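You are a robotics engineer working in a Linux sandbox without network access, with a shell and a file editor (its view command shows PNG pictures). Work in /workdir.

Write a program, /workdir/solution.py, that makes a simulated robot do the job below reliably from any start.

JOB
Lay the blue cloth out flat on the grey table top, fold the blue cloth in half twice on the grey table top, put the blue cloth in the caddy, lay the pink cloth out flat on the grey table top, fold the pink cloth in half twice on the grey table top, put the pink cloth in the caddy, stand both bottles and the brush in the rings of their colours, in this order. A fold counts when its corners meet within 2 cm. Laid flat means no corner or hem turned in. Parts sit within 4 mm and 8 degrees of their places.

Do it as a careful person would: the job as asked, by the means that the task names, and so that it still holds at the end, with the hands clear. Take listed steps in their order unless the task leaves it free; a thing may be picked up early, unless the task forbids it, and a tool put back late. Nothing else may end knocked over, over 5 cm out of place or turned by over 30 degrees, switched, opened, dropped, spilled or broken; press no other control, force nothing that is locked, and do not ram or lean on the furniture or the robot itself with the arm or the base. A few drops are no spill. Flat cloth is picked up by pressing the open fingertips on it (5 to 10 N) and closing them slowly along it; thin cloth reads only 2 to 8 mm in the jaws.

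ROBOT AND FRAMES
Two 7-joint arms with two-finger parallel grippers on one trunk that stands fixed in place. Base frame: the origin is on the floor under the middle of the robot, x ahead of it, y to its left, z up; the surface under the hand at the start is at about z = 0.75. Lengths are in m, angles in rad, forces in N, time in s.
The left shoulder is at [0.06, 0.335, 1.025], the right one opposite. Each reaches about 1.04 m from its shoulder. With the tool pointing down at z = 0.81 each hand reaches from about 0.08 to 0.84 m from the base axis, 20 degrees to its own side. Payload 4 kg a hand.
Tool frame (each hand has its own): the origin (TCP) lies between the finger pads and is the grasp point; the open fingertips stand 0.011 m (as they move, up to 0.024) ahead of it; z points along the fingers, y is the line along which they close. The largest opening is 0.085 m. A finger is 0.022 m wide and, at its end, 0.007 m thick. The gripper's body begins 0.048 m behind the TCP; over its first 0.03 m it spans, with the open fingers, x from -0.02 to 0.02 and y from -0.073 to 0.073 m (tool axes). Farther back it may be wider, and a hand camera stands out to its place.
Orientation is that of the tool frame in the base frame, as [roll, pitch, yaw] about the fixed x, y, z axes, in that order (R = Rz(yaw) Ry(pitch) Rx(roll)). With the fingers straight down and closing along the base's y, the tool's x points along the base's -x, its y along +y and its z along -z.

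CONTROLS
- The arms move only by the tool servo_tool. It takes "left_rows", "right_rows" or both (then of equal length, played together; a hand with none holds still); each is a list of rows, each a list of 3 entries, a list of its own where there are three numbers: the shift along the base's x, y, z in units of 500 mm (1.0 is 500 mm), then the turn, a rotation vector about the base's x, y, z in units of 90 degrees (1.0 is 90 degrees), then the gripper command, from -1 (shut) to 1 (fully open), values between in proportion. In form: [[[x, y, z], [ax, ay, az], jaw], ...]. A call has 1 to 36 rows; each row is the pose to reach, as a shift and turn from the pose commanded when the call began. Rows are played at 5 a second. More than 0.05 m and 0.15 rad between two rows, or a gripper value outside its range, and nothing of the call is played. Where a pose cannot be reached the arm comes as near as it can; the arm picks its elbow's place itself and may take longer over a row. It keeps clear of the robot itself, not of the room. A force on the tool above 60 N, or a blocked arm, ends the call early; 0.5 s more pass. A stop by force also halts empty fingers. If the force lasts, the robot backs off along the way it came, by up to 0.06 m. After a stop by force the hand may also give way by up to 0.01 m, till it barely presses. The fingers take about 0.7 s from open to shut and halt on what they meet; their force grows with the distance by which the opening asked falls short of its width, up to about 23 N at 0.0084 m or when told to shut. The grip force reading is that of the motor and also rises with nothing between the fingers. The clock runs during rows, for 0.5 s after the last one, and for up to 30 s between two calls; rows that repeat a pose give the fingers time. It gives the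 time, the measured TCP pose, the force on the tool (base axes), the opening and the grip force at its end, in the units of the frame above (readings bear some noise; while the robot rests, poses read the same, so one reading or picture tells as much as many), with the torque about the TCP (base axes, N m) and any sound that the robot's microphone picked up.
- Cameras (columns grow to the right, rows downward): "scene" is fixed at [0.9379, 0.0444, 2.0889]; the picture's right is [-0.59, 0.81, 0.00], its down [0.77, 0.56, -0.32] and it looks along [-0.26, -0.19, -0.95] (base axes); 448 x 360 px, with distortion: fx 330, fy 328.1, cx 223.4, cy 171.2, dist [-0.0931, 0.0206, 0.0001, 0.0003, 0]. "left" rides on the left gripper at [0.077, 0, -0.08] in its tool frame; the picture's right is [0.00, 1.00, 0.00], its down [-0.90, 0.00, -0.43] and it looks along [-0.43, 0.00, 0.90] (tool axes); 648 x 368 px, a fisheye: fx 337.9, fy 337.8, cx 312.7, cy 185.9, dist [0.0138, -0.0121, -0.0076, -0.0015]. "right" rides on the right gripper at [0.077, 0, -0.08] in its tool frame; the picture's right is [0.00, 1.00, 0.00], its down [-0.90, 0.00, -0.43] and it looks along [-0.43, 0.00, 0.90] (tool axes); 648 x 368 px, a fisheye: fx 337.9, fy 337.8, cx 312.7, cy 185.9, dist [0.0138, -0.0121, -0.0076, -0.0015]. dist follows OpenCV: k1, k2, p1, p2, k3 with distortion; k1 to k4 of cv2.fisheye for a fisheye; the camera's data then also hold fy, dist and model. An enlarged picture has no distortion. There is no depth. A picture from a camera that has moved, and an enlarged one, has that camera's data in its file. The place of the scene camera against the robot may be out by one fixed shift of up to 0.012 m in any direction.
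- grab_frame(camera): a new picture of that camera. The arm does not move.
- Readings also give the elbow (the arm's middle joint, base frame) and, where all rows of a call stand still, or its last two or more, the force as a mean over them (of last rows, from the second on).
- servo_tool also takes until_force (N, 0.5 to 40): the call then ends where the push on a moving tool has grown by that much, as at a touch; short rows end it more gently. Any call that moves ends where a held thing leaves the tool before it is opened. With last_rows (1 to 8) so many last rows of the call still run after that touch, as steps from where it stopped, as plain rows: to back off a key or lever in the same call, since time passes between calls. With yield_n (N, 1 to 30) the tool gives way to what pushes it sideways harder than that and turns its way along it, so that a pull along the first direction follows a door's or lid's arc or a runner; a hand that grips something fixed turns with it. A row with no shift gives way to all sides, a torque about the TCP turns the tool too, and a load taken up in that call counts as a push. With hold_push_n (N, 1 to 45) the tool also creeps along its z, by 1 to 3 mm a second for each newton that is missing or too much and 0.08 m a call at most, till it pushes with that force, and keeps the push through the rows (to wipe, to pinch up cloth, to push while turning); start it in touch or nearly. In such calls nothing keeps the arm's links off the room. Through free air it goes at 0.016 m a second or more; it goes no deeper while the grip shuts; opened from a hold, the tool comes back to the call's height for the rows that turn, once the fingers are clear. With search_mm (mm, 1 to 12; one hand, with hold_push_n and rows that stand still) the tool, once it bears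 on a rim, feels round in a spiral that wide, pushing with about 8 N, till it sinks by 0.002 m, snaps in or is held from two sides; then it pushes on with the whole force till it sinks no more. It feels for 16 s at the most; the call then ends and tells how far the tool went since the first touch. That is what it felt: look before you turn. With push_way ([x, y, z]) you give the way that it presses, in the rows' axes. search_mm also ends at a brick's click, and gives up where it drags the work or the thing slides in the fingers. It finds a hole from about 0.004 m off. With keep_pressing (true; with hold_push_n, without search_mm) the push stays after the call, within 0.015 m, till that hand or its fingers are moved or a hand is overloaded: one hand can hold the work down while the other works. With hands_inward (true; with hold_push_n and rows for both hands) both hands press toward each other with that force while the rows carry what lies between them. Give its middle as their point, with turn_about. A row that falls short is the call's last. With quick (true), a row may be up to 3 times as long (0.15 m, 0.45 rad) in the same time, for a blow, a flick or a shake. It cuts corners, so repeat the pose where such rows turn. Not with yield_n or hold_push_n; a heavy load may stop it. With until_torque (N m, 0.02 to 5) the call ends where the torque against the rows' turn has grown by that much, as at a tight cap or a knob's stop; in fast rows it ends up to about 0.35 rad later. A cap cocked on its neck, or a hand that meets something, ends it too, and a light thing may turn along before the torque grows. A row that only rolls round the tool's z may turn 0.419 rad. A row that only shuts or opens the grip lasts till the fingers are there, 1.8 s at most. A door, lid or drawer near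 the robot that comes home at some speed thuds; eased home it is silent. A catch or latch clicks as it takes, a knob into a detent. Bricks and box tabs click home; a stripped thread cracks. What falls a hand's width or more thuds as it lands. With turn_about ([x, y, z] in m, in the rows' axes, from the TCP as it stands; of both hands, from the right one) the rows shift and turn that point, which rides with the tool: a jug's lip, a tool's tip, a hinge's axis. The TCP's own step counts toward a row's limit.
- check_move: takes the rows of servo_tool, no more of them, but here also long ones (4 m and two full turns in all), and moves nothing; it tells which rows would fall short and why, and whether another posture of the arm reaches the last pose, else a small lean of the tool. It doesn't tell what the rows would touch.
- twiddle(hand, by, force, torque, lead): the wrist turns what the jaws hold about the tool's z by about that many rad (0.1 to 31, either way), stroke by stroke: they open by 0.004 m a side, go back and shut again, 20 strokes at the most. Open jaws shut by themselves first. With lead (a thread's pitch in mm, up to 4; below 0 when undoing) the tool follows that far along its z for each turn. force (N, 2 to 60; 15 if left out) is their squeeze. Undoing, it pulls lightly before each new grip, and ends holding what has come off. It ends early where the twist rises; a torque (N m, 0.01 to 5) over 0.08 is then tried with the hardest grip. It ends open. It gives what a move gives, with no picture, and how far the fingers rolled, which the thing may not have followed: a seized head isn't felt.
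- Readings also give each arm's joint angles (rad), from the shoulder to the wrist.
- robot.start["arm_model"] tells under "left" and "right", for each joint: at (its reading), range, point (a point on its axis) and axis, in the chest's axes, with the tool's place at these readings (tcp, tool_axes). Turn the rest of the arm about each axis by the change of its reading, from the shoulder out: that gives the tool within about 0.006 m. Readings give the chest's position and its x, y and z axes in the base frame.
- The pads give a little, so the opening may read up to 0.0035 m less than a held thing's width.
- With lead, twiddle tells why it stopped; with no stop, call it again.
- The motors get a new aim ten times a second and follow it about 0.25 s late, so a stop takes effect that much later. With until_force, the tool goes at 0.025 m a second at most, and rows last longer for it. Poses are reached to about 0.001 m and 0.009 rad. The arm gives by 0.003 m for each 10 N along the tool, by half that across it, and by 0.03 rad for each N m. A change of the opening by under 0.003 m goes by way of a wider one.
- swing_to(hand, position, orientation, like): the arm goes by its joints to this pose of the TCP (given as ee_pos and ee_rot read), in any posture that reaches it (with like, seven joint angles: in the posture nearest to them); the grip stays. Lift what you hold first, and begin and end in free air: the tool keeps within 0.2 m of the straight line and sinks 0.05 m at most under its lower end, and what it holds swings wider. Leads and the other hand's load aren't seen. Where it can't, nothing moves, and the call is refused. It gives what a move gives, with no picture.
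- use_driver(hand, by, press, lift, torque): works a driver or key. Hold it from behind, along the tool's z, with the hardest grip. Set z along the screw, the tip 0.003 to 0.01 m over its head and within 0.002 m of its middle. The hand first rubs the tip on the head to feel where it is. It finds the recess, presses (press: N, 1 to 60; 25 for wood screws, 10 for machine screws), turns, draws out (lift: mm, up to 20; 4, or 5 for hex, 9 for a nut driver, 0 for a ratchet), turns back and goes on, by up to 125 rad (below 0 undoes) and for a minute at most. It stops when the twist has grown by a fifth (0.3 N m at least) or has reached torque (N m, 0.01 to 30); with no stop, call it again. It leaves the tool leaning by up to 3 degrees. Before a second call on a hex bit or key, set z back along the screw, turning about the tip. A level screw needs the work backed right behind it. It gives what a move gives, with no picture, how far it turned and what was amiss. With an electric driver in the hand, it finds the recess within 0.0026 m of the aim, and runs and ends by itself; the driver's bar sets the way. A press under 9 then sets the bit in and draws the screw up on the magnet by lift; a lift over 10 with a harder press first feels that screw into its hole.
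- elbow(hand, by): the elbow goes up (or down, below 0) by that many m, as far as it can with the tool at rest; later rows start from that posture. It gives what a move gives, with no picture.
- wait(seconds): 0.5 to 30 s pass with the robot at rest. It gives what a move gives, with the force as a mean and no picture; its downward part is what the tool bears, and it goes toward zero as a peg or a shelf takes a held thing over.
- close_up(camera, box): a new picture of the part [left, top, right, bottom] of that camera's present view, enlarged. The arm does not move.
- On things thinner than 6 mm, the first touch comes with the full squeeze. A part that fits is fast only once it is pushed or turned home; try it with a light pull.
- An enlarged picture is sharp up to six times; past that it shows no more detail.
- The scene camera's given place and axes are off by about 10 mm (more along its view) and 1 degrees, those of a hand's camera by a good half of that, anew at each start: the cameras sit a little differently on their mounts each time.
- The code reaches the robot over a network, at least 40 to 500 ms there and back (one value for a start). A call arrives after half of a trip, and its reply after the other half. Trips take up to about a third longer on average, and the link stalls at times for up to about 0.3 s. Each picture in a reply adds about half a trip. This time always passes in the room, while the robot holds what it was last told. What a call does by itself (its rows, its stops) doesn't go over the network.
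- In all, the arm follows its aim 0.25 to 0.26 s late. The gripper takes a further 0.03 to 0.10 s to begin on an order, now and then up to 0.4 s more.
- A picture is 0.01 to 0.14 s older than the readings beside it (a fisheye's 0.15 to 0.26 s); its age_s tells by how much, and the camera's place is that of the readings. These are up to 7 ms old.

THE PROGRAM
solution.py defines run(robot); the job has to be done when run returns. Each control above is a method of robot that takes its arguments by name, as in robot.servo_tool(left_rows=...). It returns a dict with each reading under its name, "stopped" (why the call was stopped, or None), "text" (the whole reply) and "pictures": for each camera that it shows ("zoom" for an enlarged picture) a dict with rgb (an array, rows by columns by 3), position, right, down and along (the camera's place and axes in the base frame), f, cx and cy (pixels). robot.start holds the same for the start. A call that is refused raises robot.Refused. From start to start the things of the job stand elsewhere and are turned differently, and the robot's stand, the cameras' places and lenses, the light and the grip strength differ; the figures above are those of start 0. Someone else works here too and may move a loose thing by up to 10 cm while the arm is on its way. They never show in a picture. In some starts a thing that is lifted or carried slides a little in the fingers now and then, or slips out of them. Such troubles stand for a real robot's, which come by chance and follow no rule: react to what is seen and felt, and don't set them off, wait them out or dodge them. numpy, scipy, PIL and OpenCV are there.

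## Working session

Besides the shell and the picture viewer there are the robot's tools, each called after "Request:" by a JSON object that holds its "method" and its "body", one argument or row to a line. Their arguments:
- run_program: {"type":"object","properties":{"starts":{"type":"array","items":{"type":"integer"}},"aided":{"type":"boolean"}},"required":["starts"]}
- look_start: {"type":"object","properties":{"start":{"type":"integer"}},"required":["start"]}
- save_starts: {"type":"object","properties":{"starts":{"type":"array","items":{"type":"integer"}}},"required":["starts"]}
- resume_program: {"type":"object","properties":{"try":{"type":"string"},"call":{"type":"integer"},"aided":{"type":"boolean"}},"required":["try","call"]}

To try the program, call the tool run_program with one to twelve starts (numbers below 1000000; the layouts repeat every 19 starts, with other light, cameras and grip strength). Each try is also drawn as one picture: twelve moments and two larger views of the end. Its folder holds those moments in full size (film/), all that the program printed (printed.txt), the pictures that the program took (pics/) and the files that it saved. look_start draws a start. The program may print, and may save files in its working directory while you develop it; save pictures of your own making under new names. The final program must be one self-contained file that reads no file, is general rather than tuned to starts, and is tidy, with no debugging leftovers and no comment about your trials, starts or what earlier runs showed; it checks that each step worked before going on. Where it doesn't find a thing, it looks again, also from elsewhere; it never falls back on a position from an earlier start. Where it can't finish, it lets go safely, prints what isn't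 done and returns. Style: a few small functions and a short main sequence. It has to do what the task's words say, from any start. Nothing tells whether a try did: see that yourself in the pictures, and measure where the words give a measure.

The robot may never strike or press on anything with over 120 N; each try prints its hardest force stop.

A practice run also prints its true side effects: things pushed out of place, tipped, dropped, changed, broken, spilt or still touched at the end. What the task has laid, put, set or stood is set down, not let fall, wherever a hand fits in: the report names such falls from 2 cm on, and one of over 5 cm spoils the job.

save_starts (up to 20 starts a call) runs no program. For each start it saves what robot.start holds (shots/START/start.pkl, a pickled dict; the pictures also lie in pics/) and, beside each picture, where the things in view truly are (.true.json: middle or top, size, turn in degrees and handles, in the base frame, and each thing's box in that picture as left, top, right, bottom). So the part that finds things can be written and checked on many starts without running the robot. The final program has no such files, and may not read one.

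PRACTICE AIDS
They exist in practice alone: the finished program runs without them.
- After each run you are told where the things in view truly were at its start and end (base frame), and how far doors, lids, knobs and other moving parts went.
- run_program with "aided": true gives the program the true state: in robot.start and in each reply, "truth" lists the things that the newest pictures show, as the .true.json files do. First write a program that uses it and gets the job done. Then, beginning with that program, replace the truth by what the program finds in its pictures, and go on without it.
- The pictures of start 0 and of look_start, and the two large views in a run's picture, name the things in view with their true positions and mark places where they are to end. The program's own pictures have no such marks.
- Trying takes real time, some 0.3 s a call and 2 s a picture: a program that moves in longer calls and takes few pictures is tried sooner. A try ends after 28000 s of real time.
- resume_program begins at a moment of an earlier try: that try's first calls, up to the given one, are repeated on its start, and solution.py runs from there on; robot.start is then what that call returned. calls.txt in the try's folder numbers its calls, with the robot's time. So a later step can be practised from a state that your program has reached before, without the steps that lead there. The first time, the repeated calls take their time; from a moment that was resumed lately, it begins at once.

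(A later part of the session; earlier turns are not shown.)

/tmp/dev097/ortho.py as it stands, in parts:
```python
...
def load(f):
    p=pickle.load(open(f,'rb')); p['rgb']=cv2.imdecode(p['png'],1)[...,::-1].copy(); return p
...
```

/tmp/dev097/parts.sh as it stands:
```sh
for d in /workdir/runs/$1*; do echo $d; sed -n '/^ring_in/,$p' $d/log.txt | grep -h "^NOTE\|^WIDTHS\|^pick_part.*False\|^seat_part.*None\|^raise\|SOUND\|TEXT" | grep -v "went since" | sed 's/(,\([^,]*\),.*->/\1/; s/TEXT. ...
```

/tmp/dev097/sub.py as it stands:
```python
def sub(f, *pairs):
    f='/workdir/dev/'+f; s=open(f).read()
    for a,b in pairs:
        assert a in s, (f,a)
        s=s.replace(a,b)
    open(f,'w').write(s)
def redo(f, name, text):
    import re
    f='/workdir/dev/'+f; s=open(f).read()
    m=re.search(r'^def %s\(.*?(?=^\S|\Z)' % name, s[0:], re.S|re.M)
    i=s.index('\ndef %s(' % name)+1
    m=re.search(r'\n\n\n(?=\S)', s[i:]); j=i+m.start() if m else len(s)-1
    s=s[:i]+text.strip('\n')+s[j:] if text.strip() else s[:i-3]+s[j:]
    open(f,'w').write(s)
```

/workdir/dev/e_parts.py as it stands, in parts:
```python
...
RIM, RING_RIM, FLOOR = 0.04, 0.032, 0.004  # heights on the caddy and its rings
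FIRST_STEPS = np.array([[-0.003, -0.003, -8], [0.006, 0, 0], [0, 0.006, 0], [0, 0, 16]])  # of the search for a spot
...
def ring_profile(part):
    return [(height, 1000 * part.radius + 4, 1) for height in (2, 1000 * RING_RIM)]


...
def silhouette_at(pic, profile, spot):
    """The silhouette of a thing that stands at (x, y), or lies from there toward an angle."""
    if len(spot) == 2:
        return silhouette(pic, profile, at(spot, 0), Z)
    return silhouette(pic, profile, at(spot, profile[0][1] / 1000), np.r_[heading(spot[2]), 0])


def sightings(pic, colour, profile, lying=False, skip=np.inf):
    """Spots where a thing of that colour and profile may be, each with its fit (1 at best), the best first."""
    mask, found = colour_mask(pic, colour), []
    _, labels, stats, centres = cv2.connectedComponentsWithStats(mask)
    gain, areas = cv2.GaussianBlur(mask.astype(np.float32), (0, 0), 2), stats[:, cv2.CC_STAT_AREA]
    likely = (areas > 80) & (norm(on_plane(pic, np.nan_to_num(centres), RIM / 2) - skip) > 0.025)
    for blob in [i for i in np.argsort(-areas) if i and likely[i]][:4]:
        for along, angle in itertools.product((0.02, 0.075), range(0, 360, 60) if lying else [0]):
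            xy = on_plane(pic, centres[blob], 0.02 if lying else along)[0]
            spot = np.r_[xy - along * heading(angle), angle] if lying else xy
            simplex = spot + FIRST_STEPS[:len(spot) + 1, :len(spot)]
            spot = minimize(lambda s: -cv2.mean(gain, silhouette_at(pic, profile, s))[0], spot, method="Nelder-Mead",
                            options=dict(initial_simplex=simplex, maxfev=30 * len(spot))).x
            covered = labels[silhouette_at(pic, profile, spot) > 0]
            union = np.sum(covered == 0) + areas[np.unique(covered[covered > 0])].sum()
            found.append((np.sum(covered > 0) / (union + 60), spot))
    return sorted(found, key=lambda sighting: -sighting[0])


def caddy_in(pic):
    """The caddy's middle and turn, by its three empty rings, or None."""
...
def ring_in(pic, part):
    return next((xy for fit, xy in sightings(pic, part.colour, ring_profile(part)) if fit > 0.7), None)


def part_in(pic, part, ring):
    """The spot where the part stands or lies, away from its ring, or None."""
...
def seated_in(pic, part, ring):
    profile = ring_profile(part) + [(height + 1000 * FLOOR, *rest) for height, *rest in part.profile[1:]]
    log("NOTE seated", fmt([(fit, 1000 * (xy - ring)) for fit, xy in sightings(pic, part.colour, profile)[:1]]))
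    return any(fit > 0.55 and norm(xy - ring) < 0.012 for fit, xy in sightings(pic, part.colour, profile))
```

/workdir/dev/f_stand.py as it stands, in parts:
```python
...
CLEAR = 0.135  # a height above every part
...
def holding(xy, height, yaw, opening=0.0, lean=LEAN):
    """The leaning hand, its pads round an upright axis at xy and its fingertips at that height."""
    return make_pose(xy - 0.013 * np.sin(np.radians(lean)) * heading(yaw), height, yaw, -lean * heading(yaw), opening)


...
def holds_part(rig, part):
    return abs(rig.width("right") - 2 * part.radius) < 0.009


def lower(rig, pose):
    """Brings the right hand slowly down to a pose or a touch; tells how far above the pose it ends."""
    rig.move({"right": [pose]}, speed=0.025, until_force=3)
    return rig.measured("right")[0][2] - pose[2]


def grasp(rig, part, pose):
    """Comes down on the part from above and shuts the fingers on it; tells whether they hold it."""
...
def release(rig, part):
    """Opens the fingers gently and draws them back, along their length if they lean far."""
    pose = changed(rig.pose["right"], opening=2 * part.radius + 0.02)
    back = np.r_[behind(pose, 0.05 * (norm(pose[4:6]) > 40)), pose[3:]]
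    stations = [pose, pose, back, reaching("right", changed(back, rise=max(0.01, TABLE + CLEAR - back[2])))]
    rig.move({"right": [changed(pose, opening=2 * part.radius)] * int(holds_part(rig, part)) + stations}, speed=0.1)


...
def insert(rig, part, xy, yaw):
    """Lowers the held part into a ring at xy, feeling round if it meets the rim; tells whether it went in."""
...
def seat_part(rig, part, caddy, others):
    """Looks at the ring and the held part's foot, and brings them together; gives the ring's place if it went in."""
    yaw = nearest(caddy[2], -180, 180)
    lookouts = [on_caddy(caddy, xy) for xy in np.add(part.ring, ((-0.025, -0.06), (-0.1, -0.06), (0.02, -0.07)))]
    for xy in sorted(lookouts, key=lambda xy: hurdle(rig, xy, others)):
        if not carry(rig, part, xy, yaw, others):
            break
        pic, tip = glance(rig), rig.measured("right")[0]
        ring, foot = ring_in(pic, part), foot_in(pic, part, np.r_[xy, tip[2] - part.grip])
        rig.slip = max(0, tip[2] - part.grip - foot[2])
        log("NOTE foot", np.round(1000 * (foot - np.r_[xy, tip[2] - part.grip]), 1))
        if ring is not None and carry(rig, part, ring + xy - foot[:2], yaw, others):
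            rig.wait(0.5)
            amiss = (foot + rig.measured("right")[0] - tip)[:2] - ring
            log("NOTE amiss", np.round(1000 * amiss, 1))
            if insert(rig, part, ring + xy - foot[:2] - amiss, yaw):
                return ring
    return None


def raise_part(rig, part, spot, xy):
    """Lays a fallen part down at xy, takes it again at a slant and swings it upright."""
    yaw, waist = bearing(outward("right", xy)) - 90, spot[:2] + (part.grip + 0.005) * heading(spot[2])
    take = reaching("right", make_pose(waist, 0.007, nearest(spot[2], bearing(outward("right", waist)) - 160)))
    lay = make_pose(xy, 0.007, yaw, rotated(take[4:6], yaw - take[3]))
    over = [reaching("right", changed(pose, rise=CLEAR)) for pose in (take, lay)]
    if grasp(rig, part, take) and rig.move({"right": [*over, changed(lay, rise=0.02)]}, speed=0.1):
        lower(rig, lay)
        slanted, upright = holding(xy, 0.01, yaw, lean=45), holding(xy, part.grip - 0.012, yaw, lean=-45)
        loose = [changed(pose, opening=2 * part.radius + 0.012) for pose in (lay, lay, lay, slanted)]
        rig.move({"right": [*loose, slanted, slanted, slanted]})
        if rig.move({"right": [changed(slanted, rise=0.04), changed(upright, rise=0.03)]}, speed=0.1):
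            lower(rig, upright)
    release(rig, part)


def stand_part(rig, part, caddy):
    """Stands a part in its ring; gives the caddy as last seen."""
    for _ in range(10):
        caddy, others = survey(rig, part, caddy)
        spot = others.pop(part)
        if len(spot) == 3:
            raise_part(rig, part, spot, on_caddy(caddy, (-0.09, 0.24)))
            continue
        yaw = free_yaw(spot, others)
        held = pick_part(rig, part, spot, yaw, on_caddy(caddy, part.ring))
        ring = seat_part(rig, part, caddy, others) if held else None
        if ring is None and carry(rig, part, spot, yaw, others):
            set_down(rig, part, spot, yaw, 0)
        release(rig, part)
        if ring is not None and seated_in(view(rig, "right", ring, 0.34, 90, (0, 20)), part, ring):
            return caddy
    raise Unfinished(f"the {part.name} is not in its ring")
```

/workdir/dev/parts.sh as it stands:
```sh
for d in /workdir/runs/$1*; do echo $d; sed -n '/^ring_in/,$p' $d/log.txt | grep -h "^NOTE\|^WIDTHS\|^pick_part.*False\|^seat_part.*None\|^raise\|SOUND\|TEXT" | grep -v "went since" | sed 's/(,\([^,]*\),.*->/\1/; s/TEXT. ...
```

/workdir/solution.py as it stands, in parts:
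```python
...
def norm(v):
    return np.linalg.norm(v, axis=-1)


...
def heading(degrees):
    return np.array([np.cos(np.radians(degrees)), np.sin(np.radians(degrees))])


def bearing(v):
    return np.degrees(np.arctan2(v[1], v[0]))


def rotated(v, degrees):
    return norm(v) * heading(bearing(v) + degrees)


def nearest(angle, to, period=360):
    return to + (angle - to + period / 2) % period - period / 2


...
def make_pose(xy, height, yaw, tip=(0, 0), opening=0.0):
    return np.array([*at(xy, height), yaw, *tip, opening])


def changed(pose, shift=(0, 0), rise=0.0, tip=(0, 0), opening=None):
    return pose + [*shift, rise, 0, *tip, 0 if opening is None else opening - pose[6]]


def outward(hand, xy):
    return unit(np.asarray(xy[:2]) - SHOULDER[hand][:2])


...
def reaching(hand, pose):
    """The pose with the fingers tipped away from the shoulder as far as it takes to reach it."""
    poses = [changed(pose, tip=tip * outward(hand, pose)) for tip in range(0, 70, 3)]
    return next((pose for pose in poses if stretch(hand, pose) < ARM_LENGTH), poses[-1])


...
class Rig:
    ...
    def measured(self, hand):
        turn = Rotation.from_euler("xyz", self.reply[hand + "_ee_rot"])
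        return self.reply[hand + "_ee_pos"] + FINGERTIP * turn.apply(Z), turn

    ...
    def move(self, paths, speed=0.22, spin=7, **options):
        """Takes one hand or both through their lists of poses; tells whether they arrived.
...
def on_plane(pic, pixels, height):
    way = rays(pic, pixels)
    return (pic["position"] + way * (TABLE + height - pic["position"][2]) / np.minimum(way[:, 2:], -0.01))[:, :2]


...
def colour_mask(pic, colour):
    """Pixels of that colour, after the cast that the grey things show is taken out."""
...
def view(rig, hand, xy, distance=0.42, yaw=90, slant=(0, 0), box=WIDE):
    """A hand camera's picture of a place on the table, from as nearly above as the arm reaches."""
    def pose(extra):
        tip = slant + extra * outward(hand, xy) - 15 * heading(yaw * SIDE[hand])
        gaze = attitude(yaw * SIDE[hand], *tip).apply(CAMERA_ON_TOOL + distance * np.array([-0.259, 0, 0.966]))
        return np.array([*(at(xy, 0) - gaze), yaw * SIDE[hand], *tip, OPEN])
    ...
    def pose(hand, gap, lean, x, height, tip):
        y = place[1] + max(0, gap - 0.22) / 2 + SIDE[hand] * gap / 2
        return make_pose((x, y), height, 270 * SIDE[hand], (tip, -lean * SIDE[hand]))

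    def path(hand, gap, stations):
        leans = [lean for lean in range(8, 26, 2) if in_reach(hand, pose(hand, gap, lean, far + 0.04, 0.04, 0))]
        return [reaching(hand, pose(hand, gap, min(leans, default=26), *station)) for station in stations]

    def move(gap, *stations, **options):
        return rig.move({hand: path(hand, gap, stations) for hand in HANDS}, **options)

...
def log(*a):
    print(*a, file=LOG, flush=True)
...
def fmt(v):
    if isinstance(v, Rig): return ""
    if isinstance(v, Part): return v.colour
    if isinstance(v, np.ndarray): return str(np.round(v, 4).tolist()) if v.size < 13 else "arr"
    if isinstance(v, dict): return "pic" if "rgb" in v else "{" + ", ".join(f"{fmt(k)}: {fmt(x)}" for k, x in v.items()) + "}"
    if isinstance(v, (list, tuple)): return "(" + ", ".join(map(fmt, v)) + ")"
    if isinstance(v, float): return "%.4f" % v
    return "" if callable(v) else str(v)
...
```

```bash
cd /workdir; cp solution.py dev/old/dbg_099.py; cd dev; python3 - <<'E'
from sub import *
redo('e_parts.py','sightings','''def sightings(pic, colour, profile, lying=False, skip=np.inf):
    """Spots where a thing of that colour and profile may be, each with its fit (1 at best), the best first."""
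    mask, found = colour_mask(pic, colour), []
    _, labels, stats, centres = cv2.connectedComponentsWithStats(mask)
    gain, areas = cv2.GaussianBlur(mask.astype(np.float32), (0, 0), 2), np.r_[0, stats[1:, cv2.CC_STAT_AREA]]
    places = on_plane(pic, np.nan_to_num(centres), RIM / 2)
    likely = (areas > 80) & (norm(places - skip) > 0.025)
    for blob in [i for i in np.argsort(-areas) if likely[i]][:4]:
        neighbours = np.flatnonzero(likely & (norm(places - places[blob]) < 0.7 * profile[-1][0] / 1000))
        for along, angle in itertools.product((0.02, 0.075), range(0, 360, 60) if lying else [0]):
            xy = on_plane(pic, centres[blob], 0.02 if lying else along)[0]
            spot = np.r_[xy - along * heading(angle), angle] if lying else xy
            simplex = spot + FIRST_STEPS[:len(spot) + 1, :len(spot)]
            spot = minimize(lambda s: -cv2.mean(gain, silhouette_at(pic, profile, s))[0], spot, method="Nelder-Mead",
                            options=dict(initial_simplex=simplex, maxfev=30 * len(spot))).x
            covered = labels[silhouette_at(pic, profile, spot) > 0]
            union = np.sum(covered == 0) + areas[np.union1d(covered, neighbours)].sum()
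            found.append((np.sum(covered > 0) / (union + 60), spot))
    return sorted(found, key=lambda sighting: -sighting[0])
''')
sub('f_stand.py',('''                return ring
    return None''','''                return (foot + rig.measured("right")[0] - tip)[:2]
    return None'''))
redo('f_stand.py','raise_part','''def lay_part(rig, part, spot, xy, yaw):
    """Takes a fallen part at its waist, or else near its foot, and lays it at xy; tells whether it still holds it."""
    for shift in (0, -0.035):
        waist = spot[:2] + (part.grip + 0.005 + shift) * heading(spot[2])
        take = reaching("right", make_pose(waist, 0.007, nearest(spot[2], bearing(outward("right", waist)) - 160)))
        lay = make_pose(xy + shift * heading(yaw), 0.007, yaw, rotated(take[4:6], yaw - take[3]))
        over = [reaching("right", changed(pose, rise=CLEAR)) for pose in (take, lay)]
        if grasp(rig, part, take):
            if rig.move({"right": [*over, changed(lay, rise=0.02)]}, speed=0.1):
                lower(rig, lay)
            break
    return holds_part(rig, part)


def raise_part(rig, part, spot, xy):
    """Lays a fallen part down at xy, takes it again at a slant and swings it upright."""
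    yaw = bearing(outward("right", xy)) - 90
    if lay_part(rig, part, spot, xy, yaw):
        slanted, upright = holding(xy, 0.01, yaw, lean=45), holding(xy, part.grip - 0.012, yaw, lean=-45)
        loose = [changed(pose, opening=2 * part.radius + 0.012) for pose in [rig.pose["right"]] * 3 + [slanted]]
        rig.move({"right": [*loose, slanted, slanted, slanted]})
        if rig.move({"right": [changed(slanted, rise=0.04), changed(upright, rise=0.03)]}, speed=0.1):
            lower(rig, upright)
    release(rig, part)


def is_seated(rig, part, ring):
    return any(seated_in(view(rig, "right", ring, 0.34, 90, slant), part, ring) for slant in ((0, 20), (15, 10)))
''')
sub('f_stand.py',('seated_in(view(rig, "right", ring, 0.34, 90, (0, 20)), part, ring):','is_seated(rig, part, ring):'))
E
cd ..; sh dev/mk.sh dev/x_parts.py; cat > dev/t3.py <<'E'
import sys,time,glob,re; sys.path.insert(0,'/workdir/dev'); sys.path.insert(0,'/workdir'); sys.path.insert(0,'/workdir/dev/old')
from ortho import load
import solution as S, numpy as np, cv2
from multiprocessing import Pool
def job(d):
    cv2.setNumThreads(1); out=[]; n=0
    for l in open(d+'/log.txt'):
        m=re.match(r'\s+#\d+ pic (\d+)',l)
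        if m: k=int(m[1])
        m=re.match(r'(part_in|ring_in) \(pic, (\w+)(?:, (\[.*?\]))?\) -> (.*)',l)
        if m:
            p=load(f'{d}/k{k:03d}.pkl'); part=[q for q in S.PARTS if q.colour==m[2]][0]; old=eval(m[4]); n+=1
            new=S.part_in(p,part,np.array(eval(m[3]))) if m[3] else S.ring_in(p,part)
            if np.size(new)!=np.size(old) or (new is not None and S.norm(new[:2]-old[:2])>0.002):
                out.append(f"{d[-3:]} k{k} {m[1]} {m[2]} old {old} new {S.fmt(new)} true {[(t['centre'],t['tilt']) for t in p['truth'] or [] if t['name'].endswith(part.name)]}")
        m=re.match(r'NOTE seated \(\((.*?),',l)
        if m:
            p=load(f'{d}/k{k:03d}.pkl')
            profile = S.ring_profile(part) + [(h + 4, *rest) for h, *rest in part.profile[1:]]
            f=S.sightings(p,part.colour,profile)[0][0]
            if abs(f-float(m[1]))>0.03: out.append(f"{d[-3:]} k{k} seated {m[1]} {f}")
    return n,out
for n,o in Pool(8).map(job,sorted(glob.glob('runs/099_start*'))): print(n,*o[:6],sep='\n  ')
E
time python3 dev/t3.py; rm -f log.txt
```

```text
25
20
19
26
19
30
26
54
  122 k12 part_in red old [0.5532, -0.4255] new [0.5662, -0.4346, 149.9598] true [([0.53, -0.413, 0.765], 90)]
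  122 k14 part_in red old [0.5529, -0.4256] new [0.5663, -0.4349, 149.7411] true [([0.53, -0.413, 0.765], 90)]
  122 k16 part_in red old [0.5533, -0.4247] new [0.5673, -0.4347, 150.3192] true [([0.53, -0.413, 0.765], 90)]
  122 k18 part_in red old [0.5533, -0.425] new [0.5667, -0.4347, 149.5878] true [([0.53, -0.413, 0.765], 90)]
  122 k20 part_in red old [0.5535, -0.4255] new [0.5668, -0.4347, 149.6726] true [([0.53, -0.413, 0.765], 90)]
  122 k22 part_in red old [0.553, -0.4255] new [0.5662, -0.4342, 150.2487] true [([0.53, -0.413, 0.765], 90)]
27
19
75
  129 k21 part_in red old [0.5126, -0.0208] new [0.4984, -0.0109, 317.2868] true [([0.529, -0.039, 0.765], 90)]
  129 k27 part_in red old [0.5128, -0.0211] new [0.4986, -0.0114, -42.6206] true [([0.529, -0.039, 0.765], 90)]
  129 k33 part_in red old [0.5127, -0.0212] new [0.4983, -0.0117, -41.9608] true [([0.529, -0.039, 0.765], 90)]
  129 k39 part_in red old [0.5125, -0.0211] new [0.4978, -0.0113, -42.0811] true [([0.529, -0.039, 0.765], 90)]
  129 k45 part_in red old [0.5131, -0.0206] new [0.498, -0.0107, 318.0234] true [([0.529, -0.039, 0.765], 90)]
  129 k51 part_in red old [0.5128, -0.0212] new [0.4981, -0.0107, 317.1647] true [([0.529, -0.039, 0.765], 90)]
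19
real	0m37.189s
user	1m10.078s
sys	0m0.888s
```

Request:
{"method": "run_program", "body": {
  "starts": [114,116,122,129,100,101,102,103,104,105],
  "aided": true
}}

```text
start 114: the program ran to its end; ended at 175 s after 108 calls; force stops 0; side effects: none; picture: runs/100_start114/film.png
truly, at the start (base frame, m): blue cloth middle [0.459, 0.261, 0.766], its own corners [[0.471, 0.272, 0.751], [0.48, 0.179, 0.751], [0.438, 0.265, 0.786], [0.472, 0.394, 0.752]], 31% lying open; grey table top top [0.75, -0.1, 0.75], turned 90.0 degrees; caddy top [0.572, -0.365, 0.754], turned -90.0 degrees; pink cloth middle [0.72, 0.175, 0.767], its own corners [[0.639, 0.203, 0.751], [0.68, 0.13, 0.751], [0.837, 0.171, 0.752], [0.807, 0.206, 0.754]], 22% lying open; spray bottle middle [0.379, -0.553, 0.81], turned 123.0 degrees; polish bottle middle [0.619, -0.582, 0.795], turned -88.0 degrees; dusting brush middle [0.44, -0.643, 0.798], turned -67.0 degrees; panel caddy middle [0.572, -0.388, 0.77], turned -90.0 degrees
truly, at the end (base frame, m): blue cloth middle [0.476, 0.032, 0.76], its own corners [[0.484, -0.046, 0.754], [0.455, -0.083, 0.753], [0.551, -0.032, 0.752], [0.538, 0.173, 0.754]], 31% lying open; grey table top top [0.75, -0.1, 0.75], turned 90.0 degrees; caddy top [0.572, -0.365, 0.754], turned -90.0 degrees; pink cloth middle [0.72, 0.175, 0.767], its own corners [[0.639, 0.203, 0.751], [0.68, 0.13, 0.751], [0.837, 0.171, 0.752], [0.807, 0.206, 0.754]], 22% lying open; spray bottle middle [0.712, -0.483, 0.814], turned 122.0 degrees; polish bottle middle [0.649, -0.478, 0.799], turned -87.0 degrees; dusting brush middle [0.589, -0.477, 0.802], turned -67.0 degrees; panel caddy middle [0.572, -0.388, 0.77], turned -90.0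 degrees

start 116: the program ran to its end; ended at 320 s after 168 calls; force stops 0; side effects: none; picture: runs/100_start116/film.png
truly, at the start (base frame, m): blue cloth middle [0.361, 0.48, 0.768], its own corners [[0.378, 0.494, 0.751], [0.392, 0.423, 0.761], [0.373, 0.483, 0.801], [0.404, 0.559, 0.751]], 27% lying open; grey table top top [0.65, 0.1, 0.75], turned 90.0 degrees; caddy top [0.472, -0.165, 0.754], turned -90.0 degrees; pink cloth middle [0.599, 0.326, 0.767], its own corners [[0.555, 0.405, 0.751], [0.559, 0.308, 0.751], [0.698, 0.228, 0.751], [0.672, 0.368, 0.757]], 28% lying open; spray bottle middle [0.287, -0.34, 0.81], turned -95.0 degrees; polish bottle middle [0.52, -0.365, 0.795], turned 34.0 degrees; dusting brush middle [0.481, -0.429, 0.798], turned 127.0 degrees; panel caddy middle [0.472, -0.188, 0.77], turned -90.0 degrees
truly, at the end (base frame, m): blue cloth middle [0.474, 0.197, 0.764], its own corners [[0.544, 0.141, 0.751], [0.412, 0.109, 0.752], [0.548, 0.149, 0.773], [0.513, 0.315, 0.764]], 29% lying open; grey table top top [0.65, 0.1, 0.75], turned 90.0 degrees; caddy top [0.469, -0.172, 0.754], turned -90.0 degrees; pink cloth middle [0.599, 0.326, 0.767], its own corners [[0.555, 0.405, 0.751], [0.559, 0.308, 0.751], [0.698, 0.228, 0.751], [0.672, 0.368, 0.757]], 28% lying open; spray bottle middle [0.609, -0.291, 0.814], turned -5.0 degrees; polish bottle middle [0.543, -0.286, 0.799], turned 114.0 degrees; dusting brush middle [0.485, -0.284, 0.802], turned -83.0 degrees; panel caddy middle [0.469, -0.195, 0.77], turned -90.0 degrees

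start 122: the program ran to its end; ended at 181 s after 106 calls; force stops 0; side effects: none; picture: runs/100_start122/film.png
truly, at the start (base frame, m): blue cloth middle [0.363, 0.306, 0.767], its own corners [[0.393, 0.299, 0.751], [0.368, 0.232, 0.751], [0.343, 0.324, 0.782], [0.433, 0.421, 0.751]], 29% lying open; grey table top top [0.7, 0.0, 0.75], turned 90.0 degrees; caddy top [0.522, -0.265, 0.754], turned -90.0 degrees; pink cloth middle [0.664, 0.291, 0.766], its own corners [[0.612, 0.369, 0.751], [0.613, 0.274, 0.751], [0.762, 0.219, 0.751], [0.749, 0.304, 0.755]], 25% lying open; spray bottle middle [0.482, -0.472, 0.81], turned -4.0 degrees; polish bottle middle [0.414, -0.526, 0.795], turned -159.0 degrees; dusting brush middle [0.355, -0.466, 0.798], turned -165.0 degrees; panel caddy middle [0.522, -0.288, 0.77], turned -90.0 degrees
truly, at the end (base frame, m): blue cloth middle [0.474, 0.098, 0.758], its own corners [[0.471, 0.037, 0.753], [0.452, -0.01, 0.753], [0.518, -0.009, 0.751], [0.502, 0.232, 0.751]], 35% lying open; grey table top top [0.7, 0.0, 0.75], turned 90.0 degrees; caddy top [0.522, -0.265, 0.754], turned -90.0 degrees; pink cloth middle [0.664, 0.291, 0.766], its own corners [[0.612, 0.369, 0.751], [0.613, 0.274, 0.751], [0.762, 0.219, 0.751], [0.749, 0.304, 0.755]], 25% lying open; spray bottle middle [0.664, -0.381, 0.814], turned -4.0 degrees; polish bottle middle [0.599, -0.378, 0.799], turned 121.0 degrees; dusting brush middle [0.541, -0.377, 0.802], turned -175.0 degrees; panel caddy middle [0.522, -0.288, 0.77], turned -90.0 degrees

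start 129: the program ran to its end; ended at 376 s after 165 calls; force stops 0; side effects: none; picture: runs/100_start129/film.png
truly, at the start (base frame, m): blue cloth middle [0.473, 0.431, 0.766], its own corners [[0.477, 0.447, 0.751], [0.496, 0.372, 0.75], [0.45, 0.409, 0.789], [0.533, 0.511, 0.751]], 30% lying open; grey table top top [0.75, 0.05, 0.75], turned 90.0 degrees; caddy top [0.572, -0.215, 0.754], turned -90.0 degrees; pink cloth middle [0.691, 0.318, 0.768], its own corners [[0.622, 0.387, 0.751], [0.639, 0.299, 0.751], [0.805, 0.264, 0.751], [0.788, 0.32, 0.754]], 22% lying open; spray bottle middle [0.649, -0.476, 0.81], turned 154.0 degrees; polish bottle middle [0.476, -0.478, 0.795], turned -168.0 degrees; dusting brush middle [0.59, -0.4, 0.798], turned -4.0 degrees; panel caddy middle [0.572, -0.238, 0.77], turned -90.0 degrees
truly, at the end (base frame, m): blue cloth middle [0.557, 0.366, 0.767], its own corners [[0.644, 0.326, 0.767], [0.461, 0.329, 0.758], [0.557, 0.318, 0.755], [0.675, 0.405, 0.751]], 31% lying open; grey table top top [0.75, 0.05, 0.75], turned 90.0 degrees; caddy top [0.572, -0.215, 0.754], turned -90.0 degrees; pink cloth middle [0.688, 0.317, 0.764], its own corners [[0.625, 0.394, 0.751], [0.639, 0.299, 0.751], [0.805, 0.264, 0.751], [0.787, 0.319, 0.755]], 22% lying open; spray bottle middle [0.711, -0.332, 0.814], turned -176.0 degrees; polish bottle middle [0.647, -0.327, 0.799], turned 49.0 degrees; dusting brush middle [0.589, -0.327, 0.802], turned -5.0 degrees; panel caddy middle [0.572, -0.238, 0.77], turned -90.0 degrees

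start 100: the program ran to its end; ended at 326 s after 205 calls; force stops 0; side effects: none; picture: runs/100_start100/film.png
truly, at the start (base frame, m): blue cloth middle [0.425, 0.339, 0.772], its own corners [[0.422, 0.344, 0.751], [0.38, 0.24, 0.751], [0.364, 0.307, 0.775], [0.488, 0.397, 0.751]], 26% lying open; grey table top top [0.7, 0.05, 0.75], turned 90.0 degrees; caddy top [0.522, -0.215, 0.754], turned -90.0 degrees; pink cloth middle [0.648, 0.31, 0.765], its own corners [[0.597, 0.371, 0.751], [0.613, 0.289, 0.751], [0.729, 0.199, 0.751], [0.736, 0.334, 0.757]], 29% lying open; spray bottle middle [0.369, -0.431, 0.81], turned 168.0 degrees; polish bottle middle [0.559, -0.424, 0.795], turned 92.0 degrees; dusting brush middle [0.443, -0.436, 0.798], turned -8.0 degrees; panel caddy middle [0.522, -0.238, 0.77], turned -90.0 degrees
truly, at the end (base frame, m): blue cloth middle [0.464, 0.144, 0.765], its own corners [[0.501, 0.096, 0.764], [0.428, 0.047, 0.751], [0.559, 0.119, 0.751], [0.519, 0.253, 0.752]], 36% lying open; grey table top top [0.7, 0.05, 0.75], turned 90.0 degrees; caddy top [0.522, -0.214, 0.754], turned -89.0 degrees; pink cloth middle [0.648, 0.31, 0.765], its own corners [[0.597, 0.371, 0.751], [0.613, 0.289, 0.751], [0.729, 0.199, 0.751], [0.736, 0.334, 0.757]], 29% lying open; spray bottle middle [0.665, -0.329, 0.814], turned 148.0 degrees; polish bottle middle [0.562, -0.326, 0.797], turned 91.0 degrees; dusting brush middle [0.443, -0.436, 0.798], turned -8.0 degrees; panel caddy middle [0.523, -0.237, 0.77], turned -89.0 degrees

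start 101: the program ran to its end; ended at 302 s after 150 calls; force stops 0; side effects: none; picture: runs/100_start101/film.png
truly, at the start (base frame, m): blue cloth middle [0.502, 0.325, 0.768], its own corners [[0.487, 0.328, 0.75], [0.522, 0.232, 0.751], [0.475, 0.324, 0.786], [0.547, 0.396, 0.751]], 26% lying open; grey table top top [0.8, 0.0, 0.75], turned 90.0 degrees; caddy top [0.622, -0.265, 0.754], turned -90.0 degrees; pink cloth middle [0.726, 0.273, 0.767], its own corners [[0.648, 0.304, 0.751], [0.676, 0.23, 0.751], [0.846, 0.251, 0.751], [0.802, 0.329, 0.754]], 27% lying open; spray bottle middle [0.45, -0.465, 0.81], turned -89.0 degrees; polish bottle middle [0.63, -0.496, 0.795], turned 54.0 degrees; dusting brush middle [0.521, -0.492, 0.798], turned -50.0 degrees; panel caddy middle [0.622, -0.288, 0.77], turned -90.0 degrees
truly, at the end (base frame, m): blue cloth middle [0.617, 0.322, 0.767], its own corners [[0.62, 0.281, 0.751], [0.595, 0.316, 0.751], [0.51, 0.281, 0.751], [0.511, 0.266, 0.755]], 26% lying open; grey table top top [0.8, 0.0, 0.75], turned 90.0 degrees; caddy top [0.622, -0.265, 0.754], turned -90.0 degrees; pink cloth middle [0.723, 0.276, 0.761], its own corners [[0.648, 0.301, 0.754], [0.675, 0.23, 0.751], [0.844, 0.249, 0.751], [0.803, 0.33, 0.753]], 29% lying open; spray bottle middle [0.762, -0.385, 0.814], turned -48.0 degrees; polish bottle middle [0.697, -0.381, 0.799], turned 54.0 degrees; dusting brush middle [0.64, -0.378, 0.802], turned -52.0 degrees; panel caddy middle [0.622, -0.289, 0.77], turned -90.0 degrees

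start 102: the program ran to its end; ended at 165 s after 102 calls; force stops 0; side effects: none; picture: runs/100_start102/film.png
truly, at the start (base frame, m): blue cloth middle [0.349, 0.467, 0.768], its own corners [[0.352, 0.482, 0.751], [0.349, 0.39, 0.751], [0.322, 0.464, 0.79], [0.407, 0.59, 0.751]], 30% lying open; grey table top top [0.65, 0.1, 0.75], turned 90.0 degrees; caddy top [0.472, -0.165, 0.754], turned -90.0 degrees; pink cloth middle [0.603, 0.379, 0.769], its own corners [[0.514, 0.423, 0.751], [0.571, 0.344, 0.751], [0.729, 0.384, 0.751], [0.641, 0.408, 0.769]], 20% lying open; spray bottle middle [0.37, -0.355, 0.81], turned -87.0 degrees; polish bottle middle [0.556, -0.435, 0.795], turned -174.0 degrees; dusting brush middle [0.598, -0.361, 0.798], turned 16.0 degrees; panel caddy middle [0.472, -0.188, 0.77], turned -90.0 degrees
truly, at the end (base frame, m): blue cloth middle [0.483, 0.173, 0.766], its own corners [[0.511, 0.147, 0.755], [0.431, 0.068, 0.751], [0.547, 0.095, 0.802], [0.507, 0.34, 0.751]], 40% lying open; grey table top top [0.65, 0.1, 0.75], turned 90.0 degrees; caddy top [0.472, -0.165, 0.754], turned -90.0 degrees; pink cloth middle [0.603, 0.379, 0.769], its own corners [[0.514, 0.423, 0.751], [0.571, 0.344, 0.751], [0.729, 0.384, 0.751], [0.641, 0.408, 0.769]], 20% lying open; spray bottle middle [0.612, -0.282, 0.814], turned -134.0 degrees; polish bottle middle [0.549, -0.279, 0.799], turned 176.0 degrees; dusting brush middle [0.489, -0.278, 0.802], turned -54.0 degrees; panel caddy middle [0.472, -0.188, 0.77], turned -90.0 degrees

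start 103: the program ran to its end; ended at 255 s after 143 calls; force stops 0; side effects: none; picture: runs/100_start103/film.png
truly, at the start (base frame, m): blue cloth middle [0.363, 0.306, 0.767], its own corners [[0.393, 0.299, 0.751], [0.368, 0.232, 0.751], [0.343, 0.324, 0.782], [0.433, 0.421, 0.751]], 29% lying open; grey table top top [0.7, 0.0, 0.75], turned 90.0 degrees; caddy top [0.522, -0.265, 0.754], turned -90.0 degrees; pink cloth middle [0.664, 0.291, 0.766], its own corners [[0.612, 0.369, 0.751], [0.613, 0.274, 0.751], [0.762, 0.219, 0.751], [0.749, 0.304, 0.755]], 25% lying open; spray bottle middle [0.482, -0.472, 0.81], turned -4.0 degrees; polish bottle middle [0.414, -0.526, 0.795], turned -159.0 degrees; dusting brush middle [0.355, -0.466, 0.798], turned -165.0 degrees; panel caddy middle [0.522, -0.288, 0.77], turned -90.0 degrees
truly, at the end (base frame, m): blue cloth middle [0.499, 0.263, 0.762], its own corners [[0.601, 0.276, 0.759], [0.455, 0.251, 0.762], [0.527, 0.304, 0.78], [0.553, 0.314, 0.751]], 29% lying open; grey table top top [0.7, 0.0, 0.75], turned 90.0 degrees; caddy top [0.522, -0.265, 0.754], turned -90.0 degrees; pink cloth middle [0.664, 0.291, 0.766], its own corners [[0.612, 0.369, 0.751], [0.612, 0.274, 0.751], [0.762, 0.219, 0.751], [0.749, 0.304, 0.755]], 25% lying open; spray bottle middle [0.663, -0.384, 0.814], turned -8.0 degrees; polish bottle middle [0.597, -0.379, 0.799], turned 138.0 degrees; dusting brush middle [0.539, -0.377, 0.802], turned -175.0 degrees; panel caddy middle [0.522, -0.288, 0.77], turned -90.0 degrees

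start 104: the program ran to its end; ended at 181 s after 106 calls; force stops 0; side effects: none; picture: runs/100_start104/film.png
truly, at the start (base frame, m): blue cloth middle [0.477, 0.29, 0.768], its own corners [[0.486, 0.304, 0.751], [0.509, 0.229, 0.756], [0.486, 0.31, 0.782], [0.515, 0.418, 0.751]], 31% lying open; grey table top top [0.75, -0.05, 0.75], turned 90.0 degrees; caddy top [0.572, -0.315, 0.754], turned -90.0 degrees; pink cloth middle [0.727, 0.277, 0.767], its own corners [[0.65, 0.295, 0.751], [0.702, 0.241, 0.751], [0.854, 0.24, 0.751], [0.782, 0.353, 0.754]], 30% lying open; spray bottle middle [0.512, -0.562, 0.81], turned 56.0 degrees; polish bottle middle [0.412, -0.576, 0.795], turned -147.0 degrees; dusting brush middle [0.664, -0.53, 0.798], turned -167.0 degrees; panel caddy middle [0.572, -0.338, 0.77], turned -90.0 degrees
truly, at the end (base frame, m): blue cloth middle [0.497, 0.039, 0.762], its own corners [[0.49, 0.039, 0.751], [0.539, -0.08, 0.751], [0.504, -0.054, 0.777], [0.49, 0.196, 0.751]], 31% lying open; grey table top top [0.75, -0.05, 0.75], turned 90.0 degrees; caddy top [0.572, -0.317, 0.754], turned -91.0 degrees; pink cloth middle [0.727, 0.277, 0.767], its own corners [[0.65, 0.295, 0.751], [0.702, 0.241, 0.751], [0.854, 0.24, 0.751], [0.782, 0.353, 0.754]], 30% lying open; spray bottle middle [0.71, -0.438, 0.814], turned 56.0 degrees; polish bottle middle [0.645, -0.432, 0.799], turned -148.0 degrees; dusting brush middle [0.589, -0.429, 0.802], turned 156.0 degrees; panel caddy middle [0.572, -0.34, 0.77], turned -91.0 degrees

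start 105: the program ran to its end; ended at 204 s after 104 calls; force stops 0; side effects: none; picture: runs/100_start105/film.png
truly, at the start (base frame, m): blue cloth middle [0.421, 0.249, 0.771], its own corners [[0.388, 0.251, 0.75], [0.389, 0.17, 0.751], [0.369, 0.258, 0.787], [0.525, 0.293, 0.751]], 26% lying open; grey table top top [0.7, -0.05, 0.75], turned 90.0 degrees; caddy top [0.522, -0.315, 0.754], turned -90.0 degrees; pink cloth middle [0.688, 0.214, 0.768], its own corners [[0.594, 0.247, 0.751], [0.645, 0.178, 0.751], [0.816, 0.204, 0.751], [0.783, 0.207, 0.782]], 21% lying open; spray bottle middle [0.414, -0.586, 0.81], turned 80.0 degrees; polish bottle middle [0.367, -0.511, 0.795], turned -161.0 degrees; dusting brush middle [0.51, -0.548, 0.798], turned -35.0 degrees; panel caddy middle [0.522, -0.338, 0.77], turned -90.0 degrees
truly, at the end (base frame, m): blue cloth middle [0.466, 0.019, 0.761], its own corners [[0.523, -0.051, 0.752], [0.42, -0.08, 0.751], [0.542, -0.04, 0.751], [0.508, 0.174, 0.754]], 36% lying open; grey table top top [0.7, -0.05, 0.75], turned 90.0 degrees; caddy top [0.522, -0.311, 0.754], turned -90.0 degrees; pink cloth middle [0.688, 0.214, 0.768], its own corners [[0.594, 0.247, 0.751], [0.645, 0.178, 0.751], [0.816, 0.204, 0.751], [0.783, 0.207, 0.782]], 21% lying open; spray bottle middle [0.661, -0.43, 0.814], turned 83.0 degrees; polish bottle middle [0.597, -0.426, 0.799], turned -152.0 degrees; dusting brush middle [0.538, -0.424, 0.802], turned -35.0 degrees; panel caddy middle [0.521, -0.335, 0.77], turned -90.0 degrees
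```

```bash
cd /workdir; sh dev/parts.sh 100 | sed 's/amiss \[[^]]*\];//g; s/WIDTHS//g'
```

```text
/workdir/runs/100_start100
 [0.03];foot [ -2.6   1.7 -28. ];short 9.7;seated ((0.3705, [-25.2772, 7.1727]));seated ((0.4874, [-20.7348, 4.2244]));pick_part  red False;pick_part  red False; [0.0542]; [0.0434];raise_part  red None;pick_part  red False; [0.0537]; [0.0433];raise_part  red None; [0.0297];foot [ 41.8  -3.2 -35. ];short -29.3;seated ((0.5634, [-4.2709, -5.429])); [0.0374];foot [ 1.4 -2.1  0. ];short 1.6;seated ((0.8317, [0.3339, -0.5179]));CRASH <run_path>.Unfinished: the brush or its ring is not to be seen;
/workdir/runs/100_start101
 [0.0025];knock spray bottle; [0.0299];foot [2.6 2.5 0. ];short 27.7;search 2.6;seated ((0.8910, [0.3174, -0.99])); [0.0372];raise_part  teal None; [0.0376];foot [-2.1  1.8  0. ];short 30.7;search 2.9;seated ((0.8097, [-1.9277, -1.3367])); [0.0301];foot [ 2.3 -0.3  0. ];short 30.8;search 2.9;seated ((0.8903, [-2.4237, -1.1579]));
/workdir/runs/100_start102
 [0.0295];foot [0.  1.4 0. ];short 2.0;seated ((0.8805, [-0.6929, 0.4366])); [0.038];foot [-0.1  1.9  0. ];short 6.7;seated ((0.8383, [-0.6588, 0.268])); [0.0311];foot [-0.3 -0.2  0. ];short 3.0;seated ((0.8761, [-0.0199, 0.4973]));
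/workdir/runs/100_start103
 [0.0086];knock polish bottle; [0.0296];raise_part  red None; [0.0297];foot [3.7 1.2 0. ];short 0.9;seated ((0.8764, [1.262, 0.4388])); [0.0375];foot [ 0.6 -0.3  0. ];short 28.3;search 2.5;seated ((0.8225, [0.258, 0.9629])); [0.031];foot [ 1.6 -3.   0. ];short 2.8;seated ((0.8672, [0.9284, -0.7863]));
/workdir/runs/100_start104
 [0.0301];foot [-0.9  1.9  0. ];short 2.1;seated ((0.8899, [0.3105, 0.9464])); [0.0381];foot [0.7 0.9 0. ];short 26.3;search 2.4;seated ((0.8189, [0.5332, 0.3923])); [0.0327];foot [-0.8  0.4  0. ];short 0.6;seated ((0.8893, [-0.2656, -0.7429]));
/workdir/runs/100_start105
 [0.0296];foot [ 0.9 -0.2  0. ];short 2.2;seated ((0.8841, [0.0019, 0.6266])); [0.0372];foot [ 0.2 -1.6  0. ];short 25.3;search 1.8;seated ((0.8341, [-1.2837, 0.3862])); [0.0314];foot [ 0.5 -1.1  0. ];short 27.4;search 1.8;seated ((0.8985, [-0.1732, -1.4096]));
/workdir/runs/100_start114
 [0.0302];foot [ 3.7 -1.4  0. ];short 1.3;seated ((0.8647, [0.5783, 1.2243])); [0.0376];foot [-5.9 -0.3  0. ];short 29.3;search 3.5;seated ((0.8078, [2.7605, 0.1232])); [0.0312];foot [-1.8 -1.2  0. ];short 27.3;search 1.4;seated ((0.8753, [-0.4467, -0.4142]));
/workdir/runs/100_start116
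 [0.0299];foot [ 2.7 -2.6  0. ];short 2.2;seated ((0.8515, [-0.7004, 2.87])); [0.0373];foot [ 1.5 -2.5  0. ];short 27.1;search 2.4;     TEXT right hand out of reach, approached as far as the arm can: row 8 (row 8: joint 1, 6 at its end (1 is;seated ((0.8398, [-1.4262, 1.7089])); [0.0314];     STOP in row 8 (right hand): the held thing left the tool;seat_part  yellow None; [0.0259];     TEXT right hand out of reach, approached as far as the arm can: row 15 (row 15: the arm would meet the ro;raise_part  yellow None; [0.026];     TEXT right hand out of reach, approached as far as the arm can: row 15 (row 15: the arm would meet the ro;raise_part  yellow None; [0.03];foot [ 3.9 -0.2  0. ];short 27.9;search 2.3;seated ((0.8776, [-1.2569, 1.051]));
/workdir/runs/100_start122
 [0.0298];foot [2.6 0.4 0. ];short 2.6;seated ((0.8735, [0.3565, -0.4068])); [0.0373];foot [0.5 0.3 0. ];short 27.8;search 2.6;seated ((0.8283, [-0.69, -0.73])); [0.0313];foot [2.3 1.4 0. ];short 2.2;seated ((0.8861, [-0.9453, -1.4074]));
/workdir/runs/100_start129
 [0.0021];knock polish bottle; [0.0297];  SOUND heard: thud;     STOP in row 16 (right hand): the held thing left the tool;raise_part  red None; [0.0292];raise_part  red None; [0.0296];foot [-0.5  1.   0. ];short 1.6;seated ((0.8531, [0.1162, 0.916])); [0.0376];foot [1.1 0.9 0. ];short 2.8;seated ((0.8203, [0.3363, 0.6966])); [0.0315];foot [-1.5  0.4  0. ];short 1.4;seated ((0.8799, [0.824, 0.0479]));
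```

```bash
cd /workdir; cut -c1-140 runs/100_start100/log.txt | sed -n '/^MOUNT/,$p' | grep -v "travel\|release\| teal\| yellow" | head -90; grep "went since" runs/100_start*/log.txt | sed 's/log.txt.*first touch//' | cut -c1-60
```

```text
MOUNT {right: [0.0041, -0.0027, -0.0024, 0.0011, -0.003, -0.0064]}
   #39 pic 9 right
ring_in (pic, red) -> [0.5993, -0.3302]
part_in (pic, red, [0.5993, -0.3302]) -> [0.5593, -0.4261]
   #42 pic 10 right
ring_in (pic, red) -> [0.5993, -0.3302]
part_in (pic, red, [0.5993, -0.3302]) -> [0.5588, -0.4256]
   #45 pic 11 right
part_in (pic, red, [0.5993, -0.3302]) -> [0.5587, -0.4255]
   #47 t=78 w106 lower right 0.563 -0.426 0.796 -180 18 0 0.054 miss 1 w 0.0543 F [1.0, -0.1, 0.6] q -0.2 0.6 0.1 2.0 -0.4 0.3 0.6 elb -0.37
   #48 t=80 w108 grasp right 0.563 -0.426 0.796 -180 18 0 0.000 miss 1 w 0.03 F [0.0, 0.2, 0.3] q -0.2 0.6 0.1 2.0 -0.4 0.3 0.6 elb -0.37  
WIDTHS [0.03]
pick_part (, red, [0.5588, -0.4256], -180, [0.5993, -0.3302]) -> True
   #49 t=82 w109 carry right 0.578 -0.390 0.848 -180 18 -0 0.000 miss 1 w 0.0296 F [-0.1, -0.8, -1.3] q 0.0 0.5 0.2 1.9 -0.4 0.5 0.4 elb -0.
   #51 pic 12 right
ring_in (pic, red) -> [0.5985, -0.33]
NOTE foot [ -2.6   1.7 -28. ]
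   #52 t=86 w113 carry right 0.605 -0.332 0.876 -180 18 -0 0.000 miss 1 w 0.0296 F [-0.8, 0.1, -0.8] q 0.2 0.5 0.3 1.8 -0.3 0.6 0.3 elb -0.2
NOTE amiss [-1.6 -1. ]
   #54 t=88 w114 set_down right 0.607 -0.331 0.872 -180 18 -0 0.000 miss 1 w 0.0296 F [0.2, 0.4, -1.1] q 0.2 0.5 0.3 1.8 -0.3 0.6 0.3 elb -0
   #55 t=90 w116 lower right 0.607 -0.331 0.798 -180 18 -0 0.000 miss 38 w 0.0296 F [0.0, -0.8, -0.7] q 0.2 0.6 0.3 1.8 -0.4 0.5 0.3 elb -0.
NOTE short 9.7
   #59 pic 13 right
NOTE seated ((0.3705, [-25.2772, 7.1727]))
   #62 pic 14 right
NOTE seated ((0.4874, [-20.7348, 4.2244]))
   #65 pic 15 right
ring_in (pic, red) -> None
   #68 pic 16 right
ring_in (pic, red) -> [0.5804, -0.2996]
part_in (pic, red, [0.5804, -0.2996]) -> None
   #71 pic 17 right
part_in (pic, red, [0.5804, -0.2996]) -> [0.5919, -0.3304]
   #74 pic 18 right
part_in (pic, red, [0.5804, -0.2996]) -> None
pick_part (, red, [0.5919, -0.3304], -180, [0.5804, -0.2996]) -> False
   #78 pic 19 right
ring_in (pic, red) -> None
   #81 pic 20 right
ring_in (pic, red) -> None
   #84 pic 21 right
ring_in (pic, red) -> [0.6026, -0.3306]
part_in (pic, red, [0.6026, -0.3306]) -> None
   #87 pic 22 right
part_in (pic, red, [0.6026, -0.3306]) -> [0.5609, -0.3317]
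   #90 pic 23 right
part_in (pic, red, [0.6026, -0.3306]) -> [0.5699, -0.3179, 91.8086]
pick_part (, red, [0.5609, -0.3317], -180, [0.6026, -0.3306]) -> False
   #94 pic 24 right
ring_in (pic, red) -> None
   #97 pic 25 right
ring_in (pic, red) -> [0.5803, -0.2981]
part_in (pic, red, [0.5803, -0.2981]) -> None
   #100 pic 26 right
part_in (pic, red, [0.5803, -0.2981]) -> [0.5858, -0.3333, 372.1657]
   #102 t=153 w169 lower right 0.636 -0.323 0.757 12 0 0 0.054 miss 21 w 0.0542 F [0.3, -0.3, 1.0] q -0.5 1.3 -1.4 1.3 1.3 1.5 2.6 elb -0.54
WIDTHS [0.0542]
   #104 t=161 w173 lower right 0.601 -0.330 0.757 12 0 0 0.054 miss 2 w 0.0542 F [0.3, -0.6, 0.2] q -0.6 1.3 -1.4 1.5 1.3 1.4 2.5 elb -0.56 
   #105 t=163 w176 grasp right 0.602 -0.330 0.759 12 -0 0 0.000 miss 2 w 0.0434 F [-0.1, 2.6, 0.8] q -0.6 1.3 -1.4 1.5 1.3 1.4 2.5 elb -0.56
WIDTHS [0.0434]
raise_part (, red, [0.5858, -0.3333, 372.1657], [0.4178, 0.0573]) -> None
   #109 pic 27 right
ring_in (pic, red) -> None
   #112 pic 28 right
ring_in (pic, red) -> None
   #115 pic 29 right
ring_in (pic, red) -> [0.5997, -0.3344]
part_in (pic, red, [0.5997, -0.3344]) -> None
   #118 pic 30 right
part_in (pic, red, [0.5997, -0.3344]) -> [0.5599, -0.3361]
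   #121 pic 31 right
part_in (pic, red, [0.5997, -0.3344]) -> None
pick_part (, red, [0.5599, -0.3361], -180, [0.5997, -0.3344]) -> False
   #125 pic 32 right
ring_in (pic, red) -> None
   #128 pic 33 right
ring_in (pic, red) -> [0.5803, -0.3033]
part_in (pic, red, [0.5803, -0.3033]) -> None
   #131 pic 34 right
part_in (pic, red, [0.5803, -0.3033]) -> [0.5838, -0.3359, 368.5883]
   #133 t=206 w208 lower right 0.634 -0.328 0.757 9 0 0 0.054 miss 21 w 0.0537 F [-0.5, -0.1, 0.5] q -0.5 1.2 -1.2 1.3 1.1 1.3 2.6 elb -0.52
WIDTHS [0.0537]
   #135 t=214 w212 lower right 0.600 -0.333 0.757 9 0 0 0.054 miss 5 w 0.0537 F [0.0, -0.4, 0.0] q -0.6 1.2 -1.2 1.5 1.1 1.3 2.5 elb -0.54 N
   #136 t=216 w215 grasp right 0.599 -0.333 0.762 9 -0 0 0.000 miss 1 w 0.0433 F [0.5, 1.4, 2.2] q -0.6 1.2 -1.2 1.5 1.1 1.3 2.5 elb -0.55  
WIDTHS [0.0433]
raise_part (, red, [0.5838, -0.3359, 368.5883], [0.4179, 0.0521]) -> None
   #140 pic 35 right
ring_in (pic, red) -> [0.5784, -0.3341]
part_in (pic, red, [0.5784, -0.3341]) -> None
   #143 pic 36 right
runs/100_start101/: [-0.0026, 0.0004, -0.0253] | stopped in 
runs/100_start101/: [-0.0009, 0.0063, -0.0275] | stopped in 
runs/100_start101/: [-0.0023, 0.0049, -0.0275] | stopped in 
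runs/100_start103/: [-0.0017, -0.001, -0.0256] | stopped in 
runs/100_start104/: [-0.0026, -0.0021, -0.0243] | stopped in
runs/100_start105/: [0.0028, 0.0039, 0.0004]
runs/100_start105/: [-0.0014, 0.0029, -0.0256] | stopped in 
runs/100_start114/: [0.0007, -0.0009, -0.0246] | stopped in 
runs/100_start114/: [0.0022, 0.001, -0.0256] | stopped in ro
runs/100_start116/: [-0.0003, 0.0001, -0.0246] | stopped in 
runs/100_start116/: [-0.0014, -0.008, -0.0004]
runs/100_start122/: [0.0001, -0.0003, -0.0251] | stopped in 
```

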